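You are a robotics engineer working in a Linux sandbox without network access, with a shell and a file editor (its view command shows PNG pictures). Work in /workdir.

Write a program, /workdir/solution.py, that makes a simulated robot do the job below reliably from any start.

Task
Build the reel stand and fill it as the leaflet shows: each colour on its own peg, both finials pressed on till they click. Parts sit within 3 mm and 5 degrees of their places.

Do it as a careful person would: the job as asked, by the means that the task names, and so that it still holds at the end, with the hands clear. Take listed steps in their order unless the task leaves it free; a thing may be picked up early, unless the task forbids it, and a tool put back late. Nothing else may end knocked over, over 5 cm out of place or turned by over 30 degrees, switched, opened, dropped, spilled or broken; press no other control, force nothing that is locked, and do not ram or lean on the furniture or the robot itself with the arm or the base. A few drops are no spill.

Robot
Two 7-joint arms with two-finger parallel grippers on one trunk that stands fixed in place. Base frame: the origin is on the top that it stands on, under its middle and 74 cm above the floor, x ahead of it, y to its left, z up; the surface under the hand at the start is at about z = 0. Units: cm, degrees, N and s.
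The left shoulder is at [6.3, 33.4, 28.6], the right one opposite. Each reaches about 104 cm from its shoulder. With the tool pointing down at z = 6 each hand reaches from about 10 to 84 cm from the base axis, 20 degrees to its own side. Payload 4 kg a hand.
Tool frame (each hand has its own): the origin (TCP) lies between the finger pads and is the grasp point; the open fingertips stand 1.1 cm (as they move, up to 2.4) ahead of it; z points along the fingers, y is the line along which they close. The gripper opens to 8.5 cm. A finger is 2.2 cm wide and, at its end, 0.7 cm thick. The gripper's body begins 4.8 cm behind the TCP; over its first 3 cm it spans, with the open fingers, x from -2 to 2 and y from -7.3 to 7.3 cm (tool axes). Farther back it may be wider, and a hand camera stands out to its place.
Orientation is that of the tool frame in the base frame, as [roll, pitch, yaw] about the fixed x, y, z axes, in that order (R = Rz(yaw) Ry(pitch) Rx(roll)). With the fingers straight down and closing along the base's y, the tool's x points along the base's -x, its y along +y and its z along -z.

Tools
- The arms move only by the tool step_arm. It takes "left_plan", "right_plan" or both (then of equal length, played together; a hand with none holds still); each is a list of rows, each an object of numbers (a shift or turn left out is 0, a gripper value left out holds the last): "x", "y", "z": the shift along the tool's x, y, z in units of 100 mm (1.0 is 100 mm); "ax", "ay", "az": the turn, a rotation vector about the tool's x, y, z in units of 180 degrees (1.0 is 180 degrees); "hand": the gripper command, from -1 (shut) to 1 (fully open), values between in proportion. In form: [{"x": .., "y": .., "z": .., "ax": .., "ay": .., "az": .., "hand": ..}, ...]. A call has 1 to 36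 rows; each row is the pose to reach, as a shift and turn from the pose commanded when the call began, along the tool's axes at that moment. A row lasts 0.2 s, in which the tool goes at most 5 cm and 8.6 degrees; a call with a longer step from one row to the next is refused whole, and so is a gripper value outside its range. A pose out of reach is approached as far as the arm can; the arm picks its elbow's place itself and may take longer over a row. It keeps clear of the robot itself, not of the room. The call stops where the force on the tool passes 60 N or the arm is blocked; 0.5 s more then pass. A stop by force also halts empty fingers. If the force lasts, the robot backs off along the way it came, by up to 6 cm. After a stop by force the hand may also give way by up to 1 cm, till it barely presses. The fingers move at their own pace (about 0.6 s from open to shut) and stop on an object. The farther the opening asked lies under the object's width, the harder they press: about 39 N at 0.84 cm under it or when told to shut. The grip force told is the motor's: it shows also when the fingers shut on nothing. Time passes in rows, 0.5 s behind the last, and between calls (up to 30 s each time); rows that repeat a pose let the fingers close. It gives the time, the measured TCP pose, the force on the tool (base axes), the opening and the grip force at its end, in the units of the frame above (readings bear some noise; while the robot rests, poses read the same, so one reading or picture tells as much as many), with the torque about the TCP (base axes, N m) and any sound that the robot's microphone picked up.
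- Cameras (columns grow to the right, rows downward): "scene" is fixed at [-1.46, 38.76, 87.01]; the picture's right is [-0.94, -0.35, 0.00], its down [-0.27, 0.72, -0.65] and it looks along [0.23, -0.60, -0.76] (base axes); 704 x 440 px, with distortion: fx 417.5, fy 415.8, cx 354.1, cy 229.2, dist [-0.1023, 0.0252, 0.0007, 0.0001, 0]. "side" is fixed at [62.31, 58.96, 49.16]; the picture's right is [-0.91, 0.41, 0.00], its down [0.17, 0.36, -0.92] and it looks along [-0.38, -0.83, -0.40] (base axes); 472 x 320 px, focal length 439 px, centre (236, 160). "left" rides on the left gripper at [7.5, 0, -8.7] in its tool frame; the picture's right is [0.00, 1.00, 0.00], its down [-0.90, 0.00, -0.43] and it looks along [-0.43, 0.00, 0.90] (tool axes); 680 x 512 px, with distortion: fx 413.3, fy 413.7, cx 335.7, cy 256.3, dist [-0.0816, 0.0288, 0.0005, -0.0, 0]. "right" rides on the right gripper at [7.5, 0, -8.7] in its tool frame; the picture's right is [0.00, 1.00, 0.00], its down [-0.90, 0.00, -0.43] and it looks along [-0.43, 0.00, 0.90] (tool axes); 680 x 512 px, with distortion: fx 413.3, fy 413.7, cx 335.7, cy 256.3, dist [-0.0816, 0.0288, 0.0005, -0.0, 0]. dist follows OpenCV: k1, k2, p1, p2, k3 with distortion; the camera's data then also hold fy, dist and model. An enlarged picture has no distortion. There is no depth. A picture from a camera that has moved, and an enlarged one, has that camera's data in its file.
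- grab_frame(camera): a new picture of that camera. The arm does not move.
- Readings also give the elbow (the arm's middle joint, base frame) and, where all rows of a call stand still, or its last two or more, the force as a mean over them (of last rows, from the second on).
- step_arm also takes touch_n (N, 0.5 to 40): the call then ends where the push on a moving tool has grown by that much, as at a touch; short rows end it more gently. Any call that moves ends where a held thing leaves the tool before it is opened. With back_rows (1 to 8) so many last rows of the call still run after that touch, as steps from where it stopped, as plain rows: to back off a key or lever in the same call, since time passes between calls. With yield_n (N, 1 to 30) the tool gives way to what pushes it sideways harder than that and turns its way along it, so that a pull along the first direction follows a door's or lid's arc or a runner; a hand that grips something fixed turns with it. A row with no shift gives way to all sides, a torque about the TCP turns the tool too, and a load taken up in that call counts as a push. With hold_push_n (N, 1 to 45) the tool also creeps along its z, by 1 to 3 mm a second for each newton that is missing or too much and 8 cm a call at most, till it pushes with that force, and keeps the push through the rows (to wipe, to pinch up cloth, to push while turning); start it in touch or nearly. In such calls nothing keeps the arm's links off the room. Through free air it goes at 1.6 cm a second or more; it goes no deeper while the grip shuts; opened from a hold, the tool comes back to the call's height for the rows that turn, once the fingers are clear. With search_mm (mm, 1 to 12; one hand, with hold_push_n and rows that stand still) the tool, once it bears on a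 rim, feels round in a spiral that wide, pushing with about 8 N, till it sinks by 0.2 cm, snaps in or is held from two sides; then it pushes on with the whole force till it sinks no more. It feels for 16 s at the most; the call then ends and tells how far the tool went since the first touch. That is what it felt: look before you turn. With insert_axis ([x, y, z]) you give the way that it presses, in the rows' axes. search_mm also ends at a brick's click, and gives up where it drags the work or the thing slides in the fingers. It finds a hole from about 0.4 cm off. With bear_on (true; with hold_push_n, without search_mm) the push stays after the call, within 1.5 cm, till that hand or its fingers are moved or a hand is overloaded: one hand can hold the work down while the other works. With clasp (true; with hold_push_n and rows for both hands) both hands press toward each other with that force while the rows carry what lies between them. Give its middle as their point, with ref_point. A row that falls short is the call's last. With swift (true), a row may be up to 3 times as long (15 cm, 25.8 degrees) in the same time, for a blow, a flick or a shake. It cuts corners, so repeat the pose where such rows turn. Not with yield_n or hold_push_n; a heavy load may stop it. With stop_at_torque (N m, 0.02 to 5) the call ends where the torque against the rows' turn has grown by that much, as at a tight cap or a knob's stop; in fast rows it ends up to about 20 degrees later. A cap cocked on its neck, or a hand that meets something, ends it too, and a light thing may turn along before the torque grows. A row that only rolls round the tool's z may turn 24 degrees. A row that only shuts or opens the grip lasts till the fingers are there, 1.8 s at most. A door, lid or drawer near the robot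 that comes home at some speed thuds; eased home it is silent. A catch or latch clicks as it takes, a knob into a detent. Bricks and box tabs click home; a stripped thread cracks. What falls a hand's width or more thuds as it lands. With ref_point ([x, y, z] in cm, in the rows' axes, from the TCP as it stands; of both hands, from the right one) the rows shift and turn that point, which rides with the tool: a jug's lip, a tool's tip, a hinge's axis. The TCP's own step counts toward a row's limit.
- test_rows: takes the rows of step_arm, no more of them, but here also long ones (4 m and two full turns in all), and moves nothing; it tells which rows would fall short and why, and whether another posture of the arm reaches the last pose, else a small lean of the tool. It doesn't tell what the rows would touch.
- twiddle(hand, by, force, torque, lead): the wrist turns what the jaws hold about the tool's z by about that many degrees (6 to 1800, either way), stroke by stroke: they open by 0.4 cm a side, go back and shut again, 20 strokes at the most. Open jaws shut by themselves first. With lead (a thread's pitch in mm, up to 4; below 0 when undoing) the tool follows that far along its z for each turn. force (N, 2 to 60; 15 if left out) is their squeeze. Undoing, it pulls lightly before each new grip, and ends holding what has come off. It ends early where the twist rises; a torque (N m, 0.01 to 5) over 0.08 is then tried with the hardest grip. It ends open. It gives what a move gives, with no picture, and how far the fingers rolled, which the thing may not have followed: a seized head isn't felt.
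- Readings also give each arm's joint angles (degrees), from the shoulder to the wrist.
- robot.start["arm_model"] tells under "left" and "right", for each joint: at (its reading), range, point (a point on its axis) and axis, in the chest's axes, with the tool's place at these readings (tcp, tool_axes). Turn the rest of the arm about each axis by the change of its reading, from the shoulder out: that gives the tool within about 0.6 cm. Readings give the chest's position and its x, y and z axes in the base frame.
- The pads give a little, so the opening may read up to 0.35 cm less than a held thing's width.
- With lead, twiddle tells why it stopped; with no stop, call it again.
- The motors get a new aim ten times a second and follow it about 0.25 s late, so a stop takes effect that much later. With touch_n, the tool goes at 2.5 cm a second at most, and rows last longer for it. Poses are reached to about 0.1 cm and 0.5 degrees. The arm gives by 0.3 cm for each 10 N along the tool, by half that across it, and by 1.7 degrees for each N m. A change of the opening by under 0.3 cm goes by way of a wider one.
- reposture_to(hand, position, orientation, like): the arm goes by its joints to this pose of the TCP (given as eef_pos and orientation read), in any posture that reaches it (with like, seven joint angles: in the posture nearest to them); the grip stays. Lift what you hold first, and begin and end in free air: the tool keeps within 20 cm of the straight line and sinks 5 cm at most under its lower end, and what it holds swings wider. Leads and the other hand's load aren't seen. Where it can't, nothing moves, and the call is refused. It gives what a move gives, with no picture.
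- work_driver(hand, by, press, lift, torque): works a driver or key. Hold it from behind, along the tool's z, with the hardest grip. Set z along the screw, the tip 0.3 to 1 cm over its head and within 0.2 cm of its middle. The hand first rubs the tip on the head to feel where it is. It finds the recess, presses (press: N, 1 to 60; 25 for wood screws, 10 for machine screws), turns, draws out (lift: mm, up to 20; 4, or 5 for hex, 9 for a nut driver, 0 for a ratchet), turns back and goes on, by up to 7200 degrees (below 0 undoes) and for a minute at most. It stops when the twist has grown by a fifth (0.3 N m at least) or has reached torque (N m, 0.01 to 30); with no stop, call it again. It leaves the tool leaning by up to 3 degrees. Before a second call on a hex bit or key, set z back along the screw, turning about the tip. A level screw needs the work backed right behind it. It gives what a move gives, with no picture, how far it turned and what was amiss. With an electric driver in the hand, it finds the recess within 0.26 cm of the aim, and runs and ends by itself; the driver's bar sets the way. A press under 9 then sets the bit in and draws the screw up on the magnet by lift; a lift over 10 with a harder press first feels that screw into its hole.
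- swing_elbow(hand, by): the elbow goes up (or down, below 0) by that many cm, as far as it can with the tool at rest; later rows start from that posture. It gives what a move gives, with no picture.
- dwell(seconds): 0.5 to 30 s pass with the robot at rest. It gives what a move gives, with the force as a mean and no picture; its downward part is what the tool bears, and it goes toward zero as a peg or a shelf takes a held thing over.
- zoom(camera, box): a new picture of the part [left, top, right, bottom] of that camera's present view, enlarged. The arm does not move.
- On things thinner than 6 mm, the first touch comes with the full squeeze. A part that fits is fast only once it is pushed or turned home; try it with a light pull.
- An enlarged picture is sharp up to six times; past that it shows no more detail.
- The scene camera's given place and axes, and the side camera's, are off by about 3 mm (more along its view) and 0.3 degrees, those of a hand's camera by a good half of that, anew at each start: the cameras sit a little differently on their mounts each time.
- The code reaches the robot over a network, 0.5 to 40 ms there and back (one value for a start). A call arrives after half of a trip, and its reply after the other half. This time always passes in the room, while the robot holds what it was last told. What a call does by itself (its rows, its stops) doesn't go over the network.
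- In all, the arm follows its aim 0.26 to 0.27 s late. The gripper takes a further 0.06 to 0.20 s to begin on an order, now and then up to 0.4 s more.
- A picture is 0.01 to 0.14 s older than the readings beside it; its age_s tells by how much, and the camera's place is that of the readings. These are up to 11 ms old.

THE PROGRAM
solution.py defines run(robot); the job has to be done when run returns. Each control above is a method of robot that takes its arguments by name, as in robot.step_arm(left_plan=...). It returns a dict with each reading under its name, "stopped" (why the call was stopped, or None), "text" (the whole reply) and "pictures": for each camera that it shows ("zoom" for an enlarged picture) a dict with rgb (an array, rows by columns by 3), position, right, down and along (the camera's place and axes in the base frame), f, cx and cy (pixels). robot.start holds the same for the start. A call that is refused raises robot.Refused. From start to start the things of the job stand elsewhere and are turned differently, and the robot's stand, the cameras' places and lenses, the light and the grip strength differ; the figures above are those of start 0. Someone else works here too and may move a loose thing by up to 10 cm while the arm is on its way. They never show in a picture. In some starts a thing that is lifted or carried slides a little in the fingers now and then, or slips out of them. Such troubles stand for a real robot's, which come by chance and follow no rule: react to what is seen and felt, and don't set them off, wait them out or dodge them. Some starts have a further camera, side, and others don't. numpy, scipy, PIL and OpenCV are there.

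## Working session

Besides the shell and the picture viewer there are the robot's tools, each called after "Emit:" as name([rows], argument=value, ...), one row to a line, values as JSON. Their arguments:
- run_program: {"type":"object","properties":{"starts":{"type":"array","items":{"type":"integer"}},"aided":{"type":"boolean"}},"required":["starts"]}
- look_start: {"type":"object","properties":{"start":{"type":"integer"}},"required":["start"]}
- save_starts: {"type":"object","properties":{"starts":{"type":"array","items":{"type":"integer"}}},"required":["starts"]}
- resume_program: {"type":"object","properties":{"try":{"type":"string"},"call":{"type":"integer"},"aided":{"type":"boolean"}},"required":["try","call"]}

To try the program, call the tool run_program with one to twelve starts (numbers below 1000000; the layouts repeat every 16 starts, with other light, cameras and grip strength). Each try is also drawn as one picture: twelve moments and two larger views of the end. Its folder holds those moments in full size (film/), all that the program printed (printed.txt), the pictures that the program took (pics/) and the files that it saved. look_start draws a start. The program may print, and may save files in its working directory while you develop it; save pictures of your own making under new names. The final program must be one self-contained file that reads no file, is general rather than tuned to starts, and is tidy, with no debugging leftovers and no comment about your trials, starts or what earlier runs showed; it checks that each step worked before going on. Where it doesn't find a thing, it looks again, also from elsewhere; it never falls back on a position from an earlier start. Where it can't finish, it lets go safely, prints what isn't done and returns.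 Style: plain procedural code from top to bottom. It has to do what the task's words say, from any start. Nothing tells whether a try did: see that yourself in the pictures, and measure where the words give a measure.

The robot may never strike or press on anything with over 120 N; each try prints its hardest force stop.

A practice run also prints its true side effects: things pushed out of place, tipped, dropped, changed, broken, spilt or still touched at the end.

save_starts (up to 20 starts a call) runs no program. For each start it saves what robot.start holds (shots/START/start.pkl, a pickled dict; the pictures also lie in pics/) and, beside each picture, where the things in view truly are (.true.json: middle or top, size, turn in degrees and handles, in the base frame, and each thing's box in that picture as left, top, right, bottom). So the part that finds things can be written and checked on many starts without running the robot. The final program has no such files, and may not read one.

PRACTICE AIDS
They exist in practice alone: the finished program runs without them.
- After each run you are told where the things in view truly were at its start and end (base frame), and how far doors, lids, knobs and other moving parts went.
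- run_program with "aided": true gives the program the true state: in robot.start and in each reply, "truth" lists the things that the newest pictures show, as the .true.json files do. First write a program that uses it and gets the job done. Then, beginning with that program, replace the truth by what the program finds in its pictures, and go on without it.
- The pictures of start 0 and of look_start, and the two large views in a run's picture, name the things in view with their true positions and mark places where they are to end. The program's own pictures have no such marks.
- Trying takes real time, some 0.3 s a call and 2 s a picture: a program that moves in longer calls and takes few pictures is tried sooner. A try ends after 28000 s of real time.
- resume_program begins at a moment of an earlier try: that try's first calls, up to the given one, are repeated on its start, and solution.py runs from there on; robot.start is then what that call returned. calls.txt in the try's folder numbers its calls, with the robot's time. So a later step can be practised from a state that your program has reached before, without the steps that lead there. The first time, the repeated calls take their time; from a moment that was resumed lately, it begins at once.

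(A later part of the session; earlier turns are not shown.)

Emit:
run_program(starts=[0,1,2,3,4,5,6,7,8,9,10,11], aided=true)

```text
start 0: the program ran to its end; ended at 52 s after 24 calls; force stops 0; side effects: none; picture: runs/008_start0/film.png
truly, at the start (base frame, cm): reel stand base middle [26.8, -25.7, 0.9], turned 168.0 degrees; stepped cheek middle [30.9, -41.3, 8.4], turned -94.0 degrees; stepped cheek middle [23.5, -50.5, 8.4], turned -87.0 degrees; peg rail middle [38.9, -7.5, 2.2], turned 1.0 degrees; peg rail middle [29.5, -0.3, 2.2], turned -5.0 degrees; peg rail middle [32.9, 13.0, 2.2], turned -163.0 degrees; white thread reel middle [6.1, -56.4, 2.2], turned 30.0 degrees; grey thread reel middle [44.0, -50.8, 2.2], turned 35.0 degrees; brown thread reel middle [36.3, -65.6, 2.2], turned -59.0 degrees; black thread reel middle [36.9, -59.2, 2.2], turned -106.0 degrees; teal thread reel middle [50.8, -58.8, 2.2], turned -6.0 degrees; blue thread reel middle [45.3, -42.9, 2.2], turned 86.0 degrees; purple thread reel middle [27.3, -61.2, 2.2], turned 65.0 degrees; pink thread reel middle [13.6, -42.6, 2.2], turned -99.0 degrees; red thread reel middle [19.4, -57.9, 2.2], turned 148.0 degrees; orange thread reel middle [51.9, -50.8, 2.2], turned 90.0 degrees
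truly, at the end (base frame, cm): reel stand base middle [26.8, -25.7, 0.9], turned 168.0 degrees; stepped cheek middle [30.9, -41.3, 8.4], turned -94.0 degrees; stepped cheek middle [23.5, -50.5, 8.4], turned -87.0 degrees; peg rail middle [38.9, -7.5, 2.2], turned 1.0 degrees; peg rail middle [29.5, -0.3, 2.2], turned -5.0 degrees; peg rail middle [32.9, 13.0, 2.2], turned -163.0 degrees; white thread reel middle [6.1, -56.4, 2.2], turned 30.0 degrees; grey thread reel middle [44.0, -50.8, 2.2], turned 35.0 degrees; brown thread reel middle [36.3, -65.6, 2.2], turned -59.0 degrees; black thread reel middle [36.9, -59.2, 2.2], turned -106.0 degrees; teal thread reel middle [50.8, -58.8, 2.2], turned -6.0 degrees; blue thread reel middle [45.3, -42.9, 2.2], turned 86.0 degrees; purple thread reel middle [27.3, -61.2, 2.2], turned 65.0 degrees; pink thread reel middle [13.6, -42.6, 2.2], turned -99.0 degrees; red thread reel middle [19.4, -57.9, 2.2], turned 148.0 degrees; orange thread reel middle [51.9, -50.8, 2.2], turned 90.0 degrees
real 32 s, cpu 1 s

start 1: the program ran to its end; ended at 53 s after 24 calls; force stops 0; side effects: none; picture: runs/008_start1/film.png
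truly, at the start (base frame, cm): reel stand base middle [25.7, -27.7, 0.9], turned 6.0 degrees; stepped cheek middle [30.9, -42.5, 8.4], turned -92.0 degrees; stepped cheek middle [27.5, -48.8, 8.4], turned -96.0 degrees; peg rail middle [29.9, -9.4, 2.2], turned 2.0 degrees; peg rail middle [42.3, 0.7, 2.2], turned -9.0 degrees; peg rail middle [16.7, 11.4, 2.2], turned -5.0 degrees; white thread reel middle [27.4, -57.3, 2.2], turned -84.0 degrees; grey thread reel middle [22.1, -58.0, 2.2], turned -132.0 degrees; brown thread reel middle [49.4, -71.5, 2.2], turned 91.0 degrees; black thread reel middle [46.4, -60.9, 2.2], turned -31.0 degrees; teal thread reel middle [1.5, -40.6, 2.2], turned -72.0 degrees; blue thread reel middle [17.6, -65.9, 2.2], turned 24.0 degrees; purple thread reel middle [28.6, -67.0, 2.2], turned -87.0 degrees; pink thread reel middle [39.1, -60.7, 2.2], turned 68.0 degrees; red thread reel middle [12.9, -43.6, 2.2], turned 123.0 degrees; orange thread reel middle [30.9, -77.0, 2.2], turned -159.0 degrees
truly, at the end (base frame, cm): reel stand base middle [25.7, -27.7, 0.9], turned 6.0 degrees; stepped cheek middle [30.9, -42.5, 8.4], turned -92.0 degrees; stepped cheek middle [27.5, -48.8, 8.4], turned -96.0 degrees; peg rail middle [29.9, -9.4, 2.2], turned 2.0 degrees; peg rail middle [42.3, 0.7, 2.2], turned -9.0 degrees; peg rail middle [16.7, 11.4, 2.2], turned -5.0 degrees; white thread reel middle [27.4, -57.3, 2.2], turned -84.0 degrees; grey thread reel middle [22.1, -58.0, 2.2], turned -132.0 degrees; brown thread reel middle [49.4, -71.5, 2.2], turned 91.0 degrees; black thread reel middle [46.4, -60.9, 2.2], turned -31.0 degrees; teal thread reel middle [1.5, -40.6, 2.2], turned -72.0 degrees; blue thread reel middle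 [17.6, -65.9, 2.2], turned 24.0 degrees; purple thread reel middle [28.6, -67.0, 2.2], turned -87.0 degrees; pink thread reel middle [39.1, -60.7, 2.2], turned 68.0 degrees; red thread reel middle [12.9, -43.6, 2.2], turned 123.0 degrees; orange thread reel middle [30.9, -77.0, 2.2], turned -159.0 degrees
real 30 s, cpu 1 s

start 2: the program ran to its end; ended at 49 s after 24 calls; force stops 0; side effects: none; picture: runs/008_start2/film.png
truly, at the start (base frame, cm): reel stand base middle [30.9, 6.4, 0.9], turned -81.0 degrees; stepped cheek middle [24.7, -10.1, 8.4], turned -88.0 degrees; stepped cheek middle [31.4, -18.8, 8.4], turned -91.0 degrees; peg rail middle [33.1, 25.1, 2.2], turned -2.0 degrees; peg rail middle [31.3, 31.9, 2.2], turned -3.0 degrees; peg rail middle [30.3, 38.1, 2.2], turned -1.0 degrees; white thread reel middle [45.9, -31.3, 2.2], turned 89.0 degrees; grey thread reel middle [38.9, -38.8, 2.2], turned -85.0 degrees; brown thread reel middle [6.8, -7.7, 2.2], turned -23.0 degrees; black thread reel middle [35.5, -46.8, 2.2], turned -159.0 degrees; teal thread reel middle [56.8, -21.7, 2.2], turned 166.0 degrees; blue thread reel middle [32.8, -25.8, 2.2], turned 31.0 degrees; purple thread reel middle [37.4, -12.6, 2.2], turned 104.0 degrees; pink thread reel middle [20.6, -31.6, 2.2], turned 141.0 degrees; red thread reel middle [63.3, -20.8, 2.2], turned 25.0 degrees; orange thread reel middle [11.6, -13.1, 2.2], turned -173.0 degrees
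truly, at the end (base frame, cm): reel stand base middle [30.9, 6.4, 0.9], turned -81.0 degrees; stepped cheek middle [24.7, -10.1, 8.4], turned -88.0 degrees; stepped cheek middle [31.4, -18.8, 8.4], turned -91.0 degrees; peg rail middle [33.1, 25.1, 2.2], turned -2.0 degrees; peg rail middle [31.3, 31.9, 2.2], turned -3.0 degrees; peg rail middle [30.3, 38.1, 2.2], turned -1.0 degrees; white thread reel middle [45.9, -31.3, 2.2], turned 89.0 degrees; grey thread reel middle [38.9, -38.8, 2.2], turned -85.0 degrees; brown thread reel middle [6.8, -7.7, 2.2], turned -23.0 degrees; black thread reel middle [35.5, -46.8, 2.2], turned -159.0 degrees; teal thread reel middle [56.8, -21.7, 2.2], turned 166.0 degrees; blue thread reel middle [32.8, -25.8, 2.2], turned 31.0 degrees; purple thread reel middle [37.4, -12.6, 2.2], turned 104.0 degrees; pink thread reel middle [20.6, -31.6, 2.2], turned 141.0 degrees; red thread reel middle [63.3, -20.8, 2.2], turned 25.0 degrees; orange thread reel middle [11.6, -13.1, 2.2], turned -173.0 degrees
real 28 s, cpu 0 s

start 3: the program ran to its end; ended at 50 s after 24 calls; force stops 0; side effects: none; picture: runs/008_start3/film.png
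truly, at the start (base frame, cm): reel stand base middle [30.4, -2.6, 0.9], turned -90.0 degrees; stepped cheek middle [35.5, -19.7, 8.4], turned -97.0 degrees; stepped cheek middle [22.6, -27.6, 8.4], turned -81.0 degrees; peg rail middle [30.6, 13.7, 2.2], turned 0.0 degrees; peg rail middle [28.4, 22.3, 2.2], turned 12.0 degrees; peg rail middle [30.2, 36.4, 2.2], turned -170.0 degrees; white thread reel middle [56.9, -28.7, 2.2], turned -17.0 degrees; grey thread reel middle [35.2, -29.4, 2.2], turned -39.0 degrees; brown thread reel middle [6.2, -14.9, 2.2], turned 110.0 degrees; black thread reel middle [57.5, -42.8, 2.2], turned -174.0 degrees; teal thread reel middle [46.2, -54.5, 2.2], turned -10.0 degrees; blue thread reel middle [41.0, -27.8, 2.2], turned -45.0 degrees; purple thread reel middle [16.8, -35.4, 2.2], turned 88.0 degrees; pink thread reel middle [14.9, -16.4, 2.2], turned 109.0 degrees; red thread reel middle [23.4, -39.9, 2.2], turned -92.0 degrees; orange thread reel middle [27.3, -48.7, 2.2], turned 17.0 degrees
truly, at the end (base frame, cm): reel stand base middle [30.4, -2.6, 0.9], turned -90.0 degrees; stepped cheek middle [35.5, -19.7, 8.4], turned -97.0 degrees; stepped cheek middle [22.6, -27.6, 8.4], turned -81.0 degrees; peg rail middle [30.6, 13.7, 2.2], turned 0.0 degrees; peg rail middle [28.4, 22.3, 2.2], turned 12.0 degrees; peg rail middle [30.2, 36.4, 2.2], turned -170.0 degrees; white thread reel middle [56.9, -28.7, 2.2], turned -17.0 degrees; grey thread reel middle [35.2, -29.4, 2.2], turned -39.0 degrees; brown thread reel middle [6.2, -14.9, 2.2], turned 110.0 degrees; black thread reel middle [57.5, -42.8, 2.2], turned -174.0 degrees; teal thread reel middle [46.2, -54.5, 2.2], turned -10.0 degrees; blue thread reel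 middle [41.0, -27.8, 2.2], turned -45.0 degrees; purple thread reel middle [16.8, -35.4, 2.2], turned 88.0 degrees; pink thread reel middle [14.9, -16.4, 2.2], turned 109.0 degrees; red thread reel middle [23.4, -39.9, 2.2], turned -92.0 degrees; orange thread reel middle [27.3, -48.7, 2.2], turned 17.0 degrees
real 28 s, cpu 0 s

start 4: the program ran to its end; ended at 52 s after 24 calls; force stops 0; side effects: none; picture: runs/008_start4/film.png
truly, at the start (base frame, cm): reel stand base middle [24.8, -34.1, 0.9], turned -79.0 degrees; stepped cheek middle [28.3, -52.1, 8.4], turned -95.0 degrees; stepped cheek middle [28.6, -57.1, 8.4], turned -90.0 degrees; peg rail middle [35.9, -15.9, 2.2], turned 3.0 degrees; peg rail middle [54.1, -9.1, 2.2], turned -177.0 degrees; peg rail middle [18.8, 2.1, 2.2], turned -169.0 degrees; white thread reel middle [32.3, -83.2, 2.2], turned 64.0 degrees; grey thread reel middle [47.1, -74.7, 2.2], turned 31.0 degrees; brown thread reel middle [41.7, -45.4, 2.2], turned 94.0 degrees; black thread reel middle [47.8, -58.9, 2.2], turned 142.0 degrees; teal thread reel middle [11.2, -83.4, 2.2], turned -106.0 degrees; blue thread reel middle [1.5, -63.9, 2.2], turned -113.0 degrees; purple thread reel middle [26.1, -73.9, 2.2], turned -149.0 degrees; pink thread reel middle [42.5, -54.0, 2.2], turned 176.0 degrees; red thread reel middle [41.2, -64.9, 2.2], turned -160.0 degrees; orange thread reel middle [29.6, -63.5, 2.2], turned 91.0 degrees
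truly, at the end (base frame, cm): reel stand base middle [24.8, -34.1, 0.9], turned -79.0 degrees; stepped cheek middle [28.3, -52.1, 8.4], turned -95.0 degrees; stepped cheek middle [28.6, -57.1, 8.4], turned -90.0 degrees; peg rail middle [35.9, -15.9, 2.2], turned 3.0 degrees; peg rail middle [54.1, -9.1, 2.2], turned -177.0 degrees; peg rail middle [18.8, 2.1, 2.2], turned -169.0 degrees; white thread reel middle [32.3, -83.2, 2.2], turned 64.0 degrees; grey thread reel middle [47.1, -74.7, 2.2], turned 31.0 degrees; brown thread reel middle [41.7, -45.4, 2.2], turned 94.0 degrees; black thread reel middle [47.8, -58.9, 2.2], turned 142.0 degrees; teal thread reel middle [11.2, -83.4, 2.2], turned -106.0 degrees; blue thread reel middle [1.5, -63.9, 2.2], turned -113.0 degrees; purple thread reel middle [26.1, -73.9, 2.2], turned -149.0 degrees; pink thread reel middle [42.5, -54.0, 2.2], turned 176.0 degrees; red thread reel middle [41.2, -64.9, 2.2], turned -160.0 degrees; orange thread reel middle [29.6, -63.5, 2.2], turned 91.0 degrees
real 31 s, cpu 1 s

start 5: the program ran to its end; ended at 50 s after 24 calls; force stops 0; side effects: none; picture: runs/008_start5/film.png
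truly, at the start (base frame, cm): reel stand base middle [29.2, 4.4, 0.9], turned -94.0 degrees; stepped cheek middle [28.1, -12.8, 8.4], turned -86.0 degrees; stepped cheek middle [28.2, -18.5, 8.4], turned -91.0 degrees; peg rail middle [27.7, 21.6, 2.2], turned 0.0 degrees; peg rail middle [31.5, 29.2, 2.2], turned 5.0 degrees; peg rail middle [30.5, 37.6, 2.2], turned 3.0 degrees; white thread reel middle [47.9, -37.2, 2.2], turned 51.0 degrees; grey thread reel middle [43.2, -12.7, 2.2], turned 93.0 degrees; brown thread reel middle [23.9, -29.2, 2.2], turned 44.0 degrees; black thread reel middle [57.0, -31.6, 2.2], turned 141.0 degrees; teal thread reel middle [54.5, -20.2, 2.2], turned 143.0 degrees; blue thread reel middle [30.9, -24.1, 2.2], turned 92.0 degrees; purple thread reel middle [13.7, -26.1, 2.2], turned 61.0 degrees; pink thread reel middle [11.9, -3.6, 2.2], turned 144.0 degrees; red thread reel middle [12.2, -12.2, 2.2], turned -14.0 degrees; orange thread reel middle [30.6, -35.0, 2.2], turned 137.0 degrees
truly, at the end (base frame, cm): reel stand base middle [29.2, 4.4, 0.9], turned -94.0 degrees; stepped cheek middle [28.1, -12.8, 8.4], turned -86.0 degrees; stepped cheek middle [28.2, -18.5, 8.4], turned -91.0 degrees; peg rail middle [27.7, 21.6, 2.2], turned 0.0 degrees; peg rail middle [31.5, 29.2, 2.2], turned 5.0 degrees; peg rail middle [30.5, 37.6, 2.2], turned 3.0 degrees; white thread reel middle [47.9, -37.2, 2.2], turned 51.0 degrees; grey thread reel middle [43.2, -12.7, 2.2], turned 93.0 degrees; brown thread reel middle [23.9, -29.2, 2.2], turned 44.0 degrees; black thread reel middle [57.0, -31.6, 2.2], turned 141.0 degrees; teal thread reel middle [54.5, -20.2, 2.2], turned 143.0 degrees; blue thread reel middle [30.9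, -24.1, 2.2], turned 92.0 degrees; purple thread reel middle [13.7, -26.1, 2.2], turned 61.0 degrees; pink thread reel middle [11.9, -3.6, 2.2], turned 144.0 degrees; red thread reel middle [12.2, -12.2, 2.2], turned -14.0 degrees; orange thread reel middle [30.6, -35.0, 2.2], turned 137.0 degrees
real 29 s, cpu 1 s

start 6: the program ran to its end; ended at 52 s after 24 calls; force stops 0; side effects: none; picture: runs/008_start6/film.png
truly, at the start (base frame, cm): reel stand base middle [26.7, -31.1, 0.9], turned 92.0 degrees; stepped cheek middle [32.9, -47.5, 8.4], turned -90.0 degrees; stepped cheek middle [28.3, -52.8, 8.4], turned -100.0 degrees; peg rail middle [25.3, -10.2, 2.2], turned 2.0 degrees; peg rail middle [36.9, -3.7, 2.2], turned 4.0 degrees; peg rail middle [29.1, 4.6, 2.2], turned 10.0 degrees; white thread reel middle [16.8, -60.1, 2.2], turned 94.0 degrees; grey thread reel middle [11.9, -64.7, 2.2], turned -66.0 degrees; brown thread reel middle [48.9, -30.1, 2.2], turned 16.0 degrees; black thread reel middle [56.9, -61.4, 2.2], turned -108.0 degrees; teal thread reel middle [51.4, -62.0, 2.2], turned 16.0 degrees; blue thread reel middle [33.7, -76.3, 2.2], turned -71.0 degrees; purple thread reel middle [32.6, -59.2, 2.2], turned -128.0 degrees; pink thread reel middle [40.9, -60.9, 2.2], turned 101.0 degrees; red thread reel middle [5.1, -65.9, 2.2], turned 66.0 degrees; orange thread reel middle [26.0, -62.7, 2.2], turned 85.0 degrees
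truly, at the end (base frame, cm): reel stand base middle [26.7, -31.1, 0.9], turned 92.0 degrees; stepped cheek middle [32.9, -47.5, 8.4], turned -90.0 degrees; stepped cheek middle [28.3, -52.8, 8.4], turned -100.0 degrees; peg rail middle [25.3, -10.2, 2.2], turned 2.0 degrees; peg rail middle [36.9, -3.7, 2.2], turned 4.0 degrees; peg rail middle [29.1, 4.6, 2.2], turned 10.0 degrees; white thread reel middle [16.8, -60.1, 2.2], turned 94.0 degrees; grey thread reel middle [11.9, -64.7, 2.2], turned -66.0 degrees; brown thread reel middle [48.9, -30.1, 2.2], turned 16.0 degrees; black thread reel middle [56.9, -61.4, 2.2], turned -108.0 degrees; teal thread reel middle [51.4, -62.0, 2.2], turned 16.0 degrees; blue thread reel middle [33.7, -76.3, 2.2], turned -71.0 degrees; purple thread reel middle [32.6, -59.2, 2.2], turned -128.0 degrees; pink thread reel middle [40.9, -60.9, 2.2], turned 101.0 degrees; red thread reel middle [5.1, -65.9, 2.2], turned 66.0 degrees; orange thread reel middle [26.0, -62.7, 2.2], turned 85.0 degrees
real 32 s, cpu 0 s

start 7: the program ran to its end; ended at 53 s after 24 calls; force stops 0; side effects: none; picture: runs/008_start7/film.png
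truly, at the start (base frame, cm): reel stand base middle [25.6, -34.3, 0.9], turned -99.0 degrees; stepped cheek middle [30.0, -52.0, 8.4], turned -93.0 degrees; stepped cheek middle [31.4, -57.3, 8.4], turned -85.0 degrees; peg rail middle [32.4, -15.2, 2.2], turned 1.0 degrees; peg rail middle [30.9, -8.6, 2.2], turned 1.0 degrees; peg rail middle [49.0, -0.9, 2.2], turned 170.0 degrees; white thread reel middle [13.2, -61.9, 2.2], turned 128.0 degrees; grey thread reel middle [26.3, -67.8, 2.2], turned 48.0 degrees; brown thread reel middle [39.8, -77.6, 2.2], turned 127.0 degrees; black thread reel middle [45.3, -79.6, 2.2], turned 178.0 degrees; teal thread reel middle [6.8, -48.7, 2.2], turned -179.0 degrees; blue thread reel middle [33.8, -84.9, 2.2], turned 148.0 degrees; purple thread reel middle [26.7, -73.8, 2.2], turned 52.0 degrees; pink thread reel middle [10.3, -78.8, 2.2], turned 66.0 degrees; red thread reel middle [38.3, -64.6, 2.2], turned -2.0 degrees; orange thread reel middle [42.4, -71.1, 2.2], turned 86.0 degrees
truly, at the end (base frame, cm): reel stand base middle [25.6, -34.3, 0.9], turned -99.0 degrees; stepped cheek middle [30.0, -52.0, 8.4], turned -93.0 degrees; stepped cheek middle [31.4, -57.3, 8.4], turned -85.0 degrees; peg rail middle [32.4, -15.2, 2.2], turned 1.0 degrees; peg rail middle [30.9, -8.6, 2.2], turned 1.0 degrees; peg rail middle [49.0, -0.9, 2.2], turned 170.0 degrees; white thread reel middle [13.2, -61.9, 2.2], turned 128.0 degrees; grey thread reel middle [26.3, -67.8, 2.2], turned 48.0 degrees; brown thread reel middle [39.8, -77.6, 2.2], turned 127.0 degrees; black thread reel middle [45.3, -79.6, 2.2], turned 178.0 degrees; teal thread reel middle [6.8, -48.7, 2.2], turned -179.0 degrees; blue thread reel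 middle [33.8, -84.9, 2.2], turned 148.0 degrees; purple thread reel middle [26.7, -73.8, 2.2], turned 52.0 degrees; pink thread reel middle [10.3, -78.8, 2.2], turned 66.0 degrees; red thread reel middle [38.3, -64.6, 2.2], turned -2.0 degrees; orange thread reel middle [42.4, -71.1, 2.2], turned 86.0 degrees
real 32 s, cpu 0 s

start 8: the program ran to its end; ended at 50 s after 24 calls; force stops 0; side effects: none; picture: runs/008_start8/film.png
truly, at the start (base frame, cm): reel stand base middle [25.0, 8.1, 0.9], turned -167.0 degrees; stepped cheek middle [31.1, -10.0, 8.4], turned -101.0 degrees; stepped cheek middle [30.5, -16.7, 8.4], turned -90.0 degrees; peg rail middle [29.5, 24.5, 2.2], turned 1.0 degrees; peg rail middle [34.8, 31.2, 2.2], turned -1.0 degrees; peg rail middle [37.5, 38.0, 2.2], turned 1.0 degrees; white thread reel middle [41.5, -23.9, 2.2], turned -87.0 degrees; grey thread reel middle [39.3, -38.9, 2.2], turned -40.0 degrees; brown thread reel middle [47.1, -25.4, 2.2], turned -73.0 degrees; black thread reel middle [9.8, -14.9, 2.2], turned 11.0 degrees; teal thread reel middle [18.3, -31.2, 2.2], turned -79.0 degrees; blue thread reel middle [15.4, -23.4, 2.2], turned -168.0 degrees; purple thread reel middle [63.4, -27.4, 2.2], turned 62.0 degrees; pink thread reel middle [28.8, -37.5, 2.2], turned 135.0 degrees; red thread reel middle [19.1, -37.2, 2.2], turned -162.0 degrees; orange thread reel middle [31.5, -26.2, 2.2], turned 146.0 degrees
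truly, at the end (base frame, cm): reel stand base middle [25.0, 8.1, 0.9], turned -167.0 degrees; stepped cheek middle [31.1, -10.0, 8.4], turned -101.0 degrees; stepped cheek middle [30.5, -16.7, 8.4], turned -90.0 degrees; peg rail middle [29.5, 24.5, 2.2], turned 1.0 degrees; peg rail middle [34.8, 31.2, 2.2], turned -1.0 degrees; peg rail middle [37.5, 38.0, 2.2], turned 1.0 degrees; white thread reel middle [41.5, -23.9, 2.2], turned -87.0 degrees; grey thread reel middle [39.3, -38.9, 2.2], turned -40.0 degrees; brown thread reel middle [47.1, -25.4, 2.2], turned -73.0 degrees; black thread reel middle [9.8, -14.9, 2.2], turned 11.0 degrees; teal thread reel middle [18.3, -31.2, 2.2], turned -79.0 degrees; blue thread reel middle [15.4, -23.4, 2.2], turned -168.0 degrees; purple thread reel middle [63.4, -27.4, 2.2], turned 62.0 degrees; pink thread reel middle [28.8, -37.5, 2.2], turned 135.0 degrees; red thread reel middle [19.1, -37.2, 2.2], turned -162.0 degrees; orange thread reel middle [31.5, -26.2, 2.2], turned 146.0 degrees
real 31 s, cpu 1 s

start 9: the program ran to its end; ended at 52 s after 24 calls; force stops 0; side effects: none; picture: runs/008_start9/film.png
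truly, at the start (base frame, cm): reel stand base middle [28.9, 1.2, 0.9], turned -3.0 degrees; stepped cheek middle [32.8, -11.9, 8.4], turned -87.0 degrees; stepped cheek middle [29.2, -16.3, 8.4], turned -93.0 degrees; peg rail middle [22.7, 20.4, 2.2], turned 175.0 degrees; peg rail middle [31.8, 29.6, 2.2], turned -4.0 degrees; peg rail middle [28.5, 38.1, 2.2], turned -170.0 degrees; white thread reel middle [24.3, -27.1, 2.2], turned 44.0 degrees; grey thread reel middle [18.6, -31.5, 2.2], turned 121.0 degrees; brown thread reel middle [35.6, -33.8, 2.2], turned -88.0 degrees; black thread reel middle [58.6, -19.7, 2.2], turned 129.0 degrees; teal thread reel middle [44.4, -22.8, 2.2], turned 37.0 degrees; blue thread reel middle [38.9, -27.5, 2.2], turned 21.0 degrees; purple thread reel middle [48.0, -12.6, 2.2], turned -139.0 degrees; pink thread reel middle [52.7, -19.2, 2.2], turned -53.0 degrees; red thread reel middle [15.9, -41.3, 2.2], turned 128.0 degrees; orange thread reel middle [35.1, -40.1, 2.2], turned 179.0 degrees
truly, at the end (base frame, cm): reel stand base middle [28.9, 1.2, 0.9], turned -3.0 degrees; stepped cheek middle [32.8, -11.9, 8.4], turned -87.0 degrees; stepped cheek middle [29.2, -16.3, 8.4], turned -93.0 degrees; peg rail middle [22.7, 20.4, 2.2], turned 175.0 degrees; peg rail middle [31.8, 29.6, 2.2], turned -4.0 degrees; peg rail middle [28.5, 38.1, 2.2], turned -170.0 degrees; white thread reel middle [24.3, -27.1, 2.2], turned 44.0 degrees; grey thread reel middle [18.6, -31.5, 2.2], turned 121.0 degrees; brown thread reel middle [35.6, -33.8, 2.2], turned -88.0 degrees; black thread reel middle [58.6, -19.7, 2.2], turned 129.0 degrees; teal thread reel middle [44.4, -22.8, 2.2], turned 37.0 degrees; blue thread reel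 middle [38.9, -27.5, 2.2], turned 21.0 degrees; purple thread reel middle [48.0, -12.6, 2.2], turned -139.0 degrees; pink thread reel middle [52.7, -19.2, 2.2], turned -53.0 degrees; red thread reel middle [15.9, -41.3, 2.2], turned 128.0 degrees; orange thread reel middle [35.1, -40.1, 2.2], turned 179.0 degrees
real 34 s, cpu 1 s

start 10: the program ran to its end; ended at 45 s after 23 calls; force stops 0; side effects: none; picture: runs/008_start10/film.png
truly, at the start (base frame, cm): reel stand base middle [34.9, 17.1, 0.9], turned -85.0 degrees; stepped cheek middle [26.3, -0.9, 8.4], turned -104.0 degrees; stepped cheek middle [27.5, -10.8, 8.4], turned -115.0 degrees; peg rail middle [36.1, 34.1, 2.2], turned -2.0 degrees; peg rail middle [39.2, 56.0, 2.2], turned 5.0 degrees; peg rail middle [22.2, 42.7, 2.2], turned -169.0 degrees; white thread reel middle [10.0, -22.3, 2.2], turned 65.0 degrees; grey thread reel middle [6.5, -12.8, 2.2], turned -135.0 degrees; brown thread reel middle [38.9, -26.9, 2.2], turned -7.0 degrees; black thread reel middle [43.0, -16.7, 2.2], turned -117.0 degrees; teal thread reel middle [44.5, -32.5, 2.2], turned -6.0 degrees; blue thread reel middle [52.6, -16.7, 2.2], turned -94.0 degrees; purple thread reel middle [33.8, -25.3, 2.2], turned 178.0 degrees; pink thread reel middle [6.5, 10.3, 2.2], turned 127.0 degrees; red thread reel middle [18.9, 10.1, 2.2], turned -25.0 degrees; orange thread reel middle [65.5, -18.7, 2.2], turned -70.0 degrees
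truly, at the end (base frame, cm): reel stand base middle [34.9, 17.1, 0.9], turned -85.0 degrees; stepped cheek middle [26.3, -0.9, 8.4], turned -104.0 degrees; stepped cheek middle [27.5, -10.8, 8.4], turned -115.0 degrees; peg rail middle [36.1, 34.1, 2.2], turned -2.0 degrees; peg rail middle [39.2, 56.0, 2.2], turned 5.0 degrees; peg rail middle [22.2, 42.7, 2.2], turned -169.0 degrees; white thread reel middle [10.0, -22.3, 2.2], turned 65.0 degrees; grey thread reel middle [6.5, -12.8, 2.2], turned -135.0 degrees; brown thread reel middle [38.9, -26.9, 2.2], turned -7.0 degrees; black thread reel middle [43.0, -16.7, 2.2], turned -117.0 degrees; teal thread reel middle [44.5, -32.5, 2.2], turned -6.0 degrees; blue thread reel middle [52.6, -16.7, 2.2], turned -94.0 degrees; purple thread reel middle [33.8, -25.3, 2.2], turned 178.0 degrees; pink thread reel middle [6.5, 10.3, 2.2], turned 127.0 degrees; red thread reel middle [18.9, 10.1, 2.2], turned -25.0 degrees; orange thread reel middle [65.5, -18.7, 2.2], turned -70.0 degrees
real 28 s, cpu 0 s

start 11: the program ran to its end; ended at 49 s after 24 calls; force stops 0; side effects: none; picture: runs/008_start11/film.png
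truly, at the start (base frame, cm): reel stand base middle [26.1, -0.5, 0.9], turned -86.0 degrees; stepped cheek middle [23.1, -18.0, 8.4], turned -92.0 degrees; stepped cheek middle [25.5, -21.7, 8.4], turned -90.0 degrees; peg rail middle [27.8, 18.1, 2.2], turned 6.0 degrees; peg rail middle [28.0, 25.6, 2.2], turned 0.0 degrees; peg rail middle [30.0, 32.3, 2.2], turned 4.0 degrees; white thread reel middle [41.9, -21.0, 2.2], turned 149.0 degrees; grey thread reel middle [41.5, -29.0, 2.2], turned -144.0 degrees; brown thread reel middle [27.2, -50.2, 2.2], turned 67.0 degrees; black thread reel middle [7.9, -15.6, 2.2], turned 6.0 degrees; teal thread reel middle [26.6, -31.8, 2.2], turned -53.0 degrees; blue thread reel middle [1.9, -43.2, 2.2], turned -80.0 degrees; purple thread reel middle [32.6, -26.8, 2.2], turned 28.0 degrees; pink thread reel middle [2.7, -18.0, 2.2], turned 164.0 degrees; red thread reel middle [12.3, -24.6, 2.2], turned -43.0 degrees; orange thread reel middle [10.5, -8.9, 2.2], turned -59.0 degrees
truly, at the end (base frame, cm): reel stand base middle [26.1, -0.5, 0.9], turned -86.0 degrees; stepped cheek middle [23.1, -18.0, 8.4], turned -92.0 degrees; stepped cheek middle [25.5, -21.7, 8.4], turned -90.0 degrees; peg rail middle [27.8, 18.1, 2.2], turned 6.0 degrees; peg rail middle [28.0, 25.6, 2.2], turned 0.0 degrees; peg rail middle [30.0, 32.3, 2.2], turned 4.0 degrees; white thread reel middle [41.9, -21.0, 2.2], turned 149.0 degrees; grey thread reel middle [41.5, -29.0, 2.2], turned -144.0 degrees; brown thread reel middle [27.2, -50.2, 2.2], turned 67.0 degrees; black thread reel middle [7.9, -15.6, 2.2], turned 6.0 degrees; teal thread reel middle [26.6, -31.8, 2.2], turned -53.0 degrees; purple thread reel middle [32.6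, -26.8, 2.2], turned 28.0 degrees; pink thread reel middle [2.7, -18.0, 2.2], turned 164.0 degrees; red thread reel middle [12.3, -24.6, 2.2], turned -43.0 degrees; orange thread reel middle [10.5, -8.9, 2.2], turned -59.0 degrees; yellow thread reel middle [31.5, -44.5, 2.2], turned 1.0 degrees
real 30 s, cpu 1 s
```

Emit:
run_program(starts=[12,13,14,15], aided=true)

```text
start 12: the program ran to its end; ended at 49 s after 24 calls; force stops 0; side effects: none; picture: runs/009_start12/film.png
truly, at the start (base frame, cm): reel stand base middle [24.9, 10.9, 0.9], turned -86.0 degrees; stepped cheek middle [27.2, -6.0, 8.4], turned -89.0 degrees; stepped cheek middle [28.0, -11.0, 8.4], turned -82.0 degrees; peg rail middle [24.2, 29.1, 2.2], turned 2.0 degrees; peg rail middle [23.8, 37.4, 2.2], turned -1.0 degrees; peg rail middle [26.4, 45.3, 2.2], turned 167.0 degrees; white thread reel middle [10.3, -6.0, 2.2], turned -114.0 degrees; grey thread reel middle [28.5, -23.0, 2.2], turned 94.0 degrees; brown thread reel middle [21.7, -36.5, 2.2], turned -2.0 degrees; black thread reel middle [5.3, 10.9, 2.2], turned 155.0 degrees; teal thread reel middle [28.0, -28.1, 2.2], turned -27.0 degrees; blue thread reel middle [44.3, -12.4, 2.2], turned -110.0 degrees; purple thread reel middle [35.8, -32.3, 2.2], turned -2.0 degrees; pink thread reel middle [34.3, -17.3, 2.2], turned 158.0 degrees; red thread reel middle [24.9, -17.2, 2.2], turned -166.0 degrees; yellow thread reel middle [43.4, -25.8, 2.2], turned -7.0 degrees
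truly, at the end (base frame, cm): reel stand base middle [24.9, 10.9, 0.9], turned -86.0 degrees; stepped cheek middle [27.2, -6.0, 8.4], turned -89.0 degrees; stepped cheek middle [28.0, -11.0, 8.4], turned -82.0 degrees; peg rail middle [24.2, 29.1, 2.2], turned 2.0 degrees; peg rail middle [23.8, 37.4, 2.2], turned -1.0 degrees; peg rail middle [26.4, 45.3, 2.2], turned 167.0 degrees; white thread reel middle [10.3, -6.0, 2.2], turned -114.0 degrees; grey thread reel middle [28.5, -23.0, 2.2], turned 94.0 degrees; brown thread reel middle [21.7, -36.5, 2.2], turned -2.0 degrees; black thread reel middle [5.3, 10.9, 2.2], turned 155.0 degrees; teal thread reel middle [28.0, -28.1, 2.2], turned -27.0 degrees; blue thread reel middle [44.3, -12.4, 2.2], turned -110.0 degrees; purple thread reel middle [35.8, -32.3, 2.2], turned -2.0 degrees; pink thread reel middle [34.3, -17.3, 2.2], turned 158.0 degrees; red thread reel middle [24.9, -17.2, 2.2], turned -166.0 degrees; yellow thread reel middle [43.4, -25.8, 2.2], turned -7.0 degrees
real 27 s, cpu 0 s

start 13: the program ran to its end; ended at 44 s after 23 calls; force stops 0; side effects: none; picture: runs/009_start13/film.png
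truly, at the start (base frame, cm): reel stand base middle [21.3, 6.3, 0.9], turned -6.0 degrees; stepped cheek middle [33.7, -9.0, 8.4], turned -102.0 degrees; stepped cheek middle [31.0, -15.4, 8.4], turned -87.0 degrees; peg rail middle [25.2, 23.9, 2.2], turned -3.0 degrees; peg rail middle [31.0, 29.9, 2.2], turned -1.0 degrees; peg rail middle [28.7, 42.1, 2.2], turned -21.0 degrees; white thread reel middle [33.0, -28.7, 2.2], turned -60.0 degrees; grey thread reel middle [7.6, -14.4, 2.2], turned -38.0 degrees; brown thread reel middle [63.1, -21.0, 2.2], turned 43.0 degrees; black thread reel middle [22.5, -44.9, 2.2], turned -40.0 degrees; teal thread reel middle [41.6, -36.3, 2.2], turned -35.0 degrees; blue thread reel middle [24.6, -29.5, 2.2], turned 39.0 degrees; purple thread reel middle [53.4, -28.8, 2.2], turned 55.0 degrees; pink thread reel middle [51.8, -36.0, 2.2], turned -85.0 degrees; red thread reel middle [49.0, -17.0, 2.2], turned 41.0 degrees; orange thread reel middle [17.9, -29.6, 2.2], turned 29.0 degrees
truly, at the end (base frame, cm): reel stand base middle [21.3, 6.3, 0.9], turned -6.0 degrees; stepped cheek middle [33.7, -9.0, 8.4], turned -102.0 degrees; stepped cheek middle [31.0, -15.4, 8.4], turned -87.0 degrees; peg rail middle [25.2, 23.9, 2.2], turned -3.0 degrees; peg rail middle [31.0, 29.9, 2.2], turned -1.0 degrees; peg rail middle [28.7, 42.1, 2.2], turned -21.0 degrees; white thread reel middle [33.0, -28.7, 2.2], turned -60.0 degrees; grey thread reel middle [7.6, -14.4, 2.2], turned -38.0 degrees; brown thread reel middle [63.1, -21.0, 2.2], turned 43.0 degrees; black thread reel middle [22.5, -44.9, 2.2], turned -40.0 degrees; teal thread reel middle [41.6, -36.3, 2.2], turned -35.0 degrees; blue thread reel middle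 [24.6, -29.5, 2.2], turned 39.0 degrees; purple thread reel middle [53.4, -28.8, 2.2], turned 55.0 degrees; pink thread reel middle [51.8, -36.0, 2.2], turned -85.0 degrees; red thread reel middle [49.0, -17.0, 2.2], turned 41.0 degrees; yellow thread reel middle [40.8, -1.7, 2.2], turned -169.0 degrees
real 25 s, cpu 0 s

start 14: the program ran to its end; ended at 50 s after 24 calls; force stops 0; side effects: none; picture: runs/009_start14/film.png
truly, at the start (base frame, cm): reel stand base middle [22.8, 6.6, 0.9], turned -164.0 degrees; stepped cheek middle [19.3, -11.4, 8.4], turned -86.0 degrees; stepped cheek middle [30.5, -16.7, 8.4], turned -90.0 degrees; peg rail middle [34.9, 25.3, 2.2], turned 0.0 degrees; peg rail middle [27.7, 32.2, 2.2], turned 0.0 degrees; peg rail middle [30.9, 44.7, 2.2], turned -164.0 degrees; white thread reel middle [26.7, -27.2, 2.2], turned 125.0 degrees; grey thread reel middle [55.3, -33.2, 2.2], turned -81.0 degrees; brown thread reel middle [35.5, -10.3, 2.2], turned 29.0 degrees; black thread reel middle [34.9, -21.2, 2.2], turned 43.0 degrees; teal thread reel middle [46.3, -48.3, 2.2], turned -40.0 degrees; blue thread reel middle [47.1, -22.1, 2.2], turned -34.0 degrees; purple thread reel middle [24.5, -44.4, 2.2], turned -68.0 degrees; pink thread reel middle [16.9, -45.5, 2.2], turned -144.0 degrees; red thread reel middle [43.1, -34.3, 2.2], turned -57.0 degrees; orange thread reel middle [42.4, -27.9, 2.2], turned -7.0 degrees
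truly, at the end (base frame, cm): reel stand base middle [22.8, 6.6, 0.9], turned -164.0 degrees; stepped cheek middle [19.3, -11.4, 8.4], turned -86.0 degrees; stepped cheek middle [30.5, -16.7, 8.4], turned -90.0 degrees; peg rail middle [34.9, 25.3, 2.2], turned 0.0 degrees; peg rail middle [27.7, 32.2, 2.2], turned 0.0 degrees; peg rail middle [30.9, 44.7, 2.2], turned -164.0 degrees; white thread reel middle [26.7, -27.2, 2.2], turned 125.0 degrees; grey thread reel middle [55.3, -33.2, 2.2], turned -81.0 degrees; brown thread reel middle [35.5, -10.3, 2.2], turned 29.0 degrees; black thread reel middle [34.9, -21.2, 2.2], turned 43.0 degrees; teal thread reel middle [46.3, -48.3, 2.2], turned -40.0 degrees; blue thread reel middle [47.1, -22.1, 2.2], turned -34.0 degrees; purple thread reel middle [24.5, -44.4, 2.2], turned -68.0 degrees; pink thread reel middle [16.9, -45.5, 2.2], turned -144.0 degrees; yellow thread reel middle [15.2, -24.5, 2.2], turned 159.0 degrees; green thread reel middle [40.6, -22.3, 2.2], turned -63.0 degrees
real 26 s, cpu 0 s

start 15: the program ran to its end; ended at 45 s after 23 calls; force stops 0; side effects: none; picture: runs/009_start15/film.png
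truly, at the start (base frame, cm): reel stand base middle [23.9, 14.8, 0.9], turned 168.0 degrees; stepped cheek middle [28.9, -1.1, 8.4], turned -87.0 degrees; stepped cheek middle [23.5, -5.9, 8.4], turned -87.0 degrees; peg rail middle [33.6, 32.9, 2.2], turned -176.0 degrees; peg rail middle [38.3, 40.9, 2.2], turned -4.0 degrees; peg rail middle [29.6, 52.2, 2.2], turned 7.0 degrees; white thread reel middle [20.4, -18.4, 2.2], turned -145.0 degrees; grey thread reel middle [26.7, -26.4, 2.2], turned 31.0 degrees; brown thread reel middle [33.5, -33.3, 2.2], turned -166.0 degrees; black thread reel middle [50.2, -2.7, 2.2], turned -175.0 degrees; teal thread reel middle [49.3, 7.1, 2.2], turned -16.0 degrees; blue thread reel middle [10.7, -5.9, 2.2], turned -58.0 degrees; purple thread reel middle [35.6, -8.6, 2.2], turned 150.0 degrees; pink thread reel middle [37.0, -18.5, 2.2], turned -142.0 degrees; red thread reel middle [63.0, -12.1, 2.2], turned -7.0 degrees; orange thread reel middle [43.6, -31.1, 2.2], turned 101.0 degrees
truly, at the end (base frame, cm): reel stand base middle [23.9, 14.8, 0.9], turned 168.0 degrees; stepped cheek middle [28.9, -1.1, 8.4], turned -87.0 degrees; stepped cheek middle [23.5, -5.9, 8.4], turned -87.0 degrees; peg rail middle [33.6, 32.9, 2.2], turned -176.0 degrees; peg rail middle [38.3, 40.9, 2.2], turned -4.0 degrees; peg rail middle [29.6, 52.2, 2.2], turned 7.0 degrees; white thread reel middle [20.4, -18.4, 2.2], turned -145.0 degrees; grey thread reel middle [26.7, -26.4, 2.2], turned 31.0 degrees; brown thread reel middle [33.5, -33.3, 2.2], turned -166.0 degrees; black thread reel middle [50.2, -2.7, 2.2], turned -175.0 degrees; teal thread reel middle [49.3, 7.1, 2.2], turned -16.0 degrees; blue thread reel middle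 [10.7, -5.9, 2.2], turned -58.0 degrees; purple thread reel middle [35.6, -8.6, 2.2], turned 150.0 degrees; pink thread reel middle [37.0, -18.5, 2.2], turned -142.0 degrees; red thread reel middle [63.0, -12.1, 2.2], turned -7.0 degrees; orange thread reel middle [43.6, -31.1, 2.2], turned 101.0 degrees
real 25 s, cpu 0 s
```

```bash
cd /workdir && ls && ls src dev runs && wc -l src/*.py
```

```text
dev
pics
runs
shots
solution.py
src
start0
view
dev:
build.py
cal3.pkl
core.py
kin_test.py
lib0.py
lib1.py
mock.py
mont.py
t1.py
t2.py
t3.py
t4.py
vis0.py
wrap.py
x_survey.py

runs:
002_start0
003_start0
004_start3
005_start3
006_start3
007_start10
007_start4
008_start0
008_start1
008_start10
008_start11
008_start2
008_start3
008_start4
008_start5
008_start6
008_start7
008_start8
008_start9
009_start12
009_start13
009_start14
009_start15

src:
10_geometry.py
15_parts.py
20_arms.py
30_pictures.py
80_begin.py
   65 src/10_geometry.py
   82 src/15_parts.py
  282 src/20_arms.py
  202 src/30_pictures.py
    8 src/80_begin.py
  639 total
```

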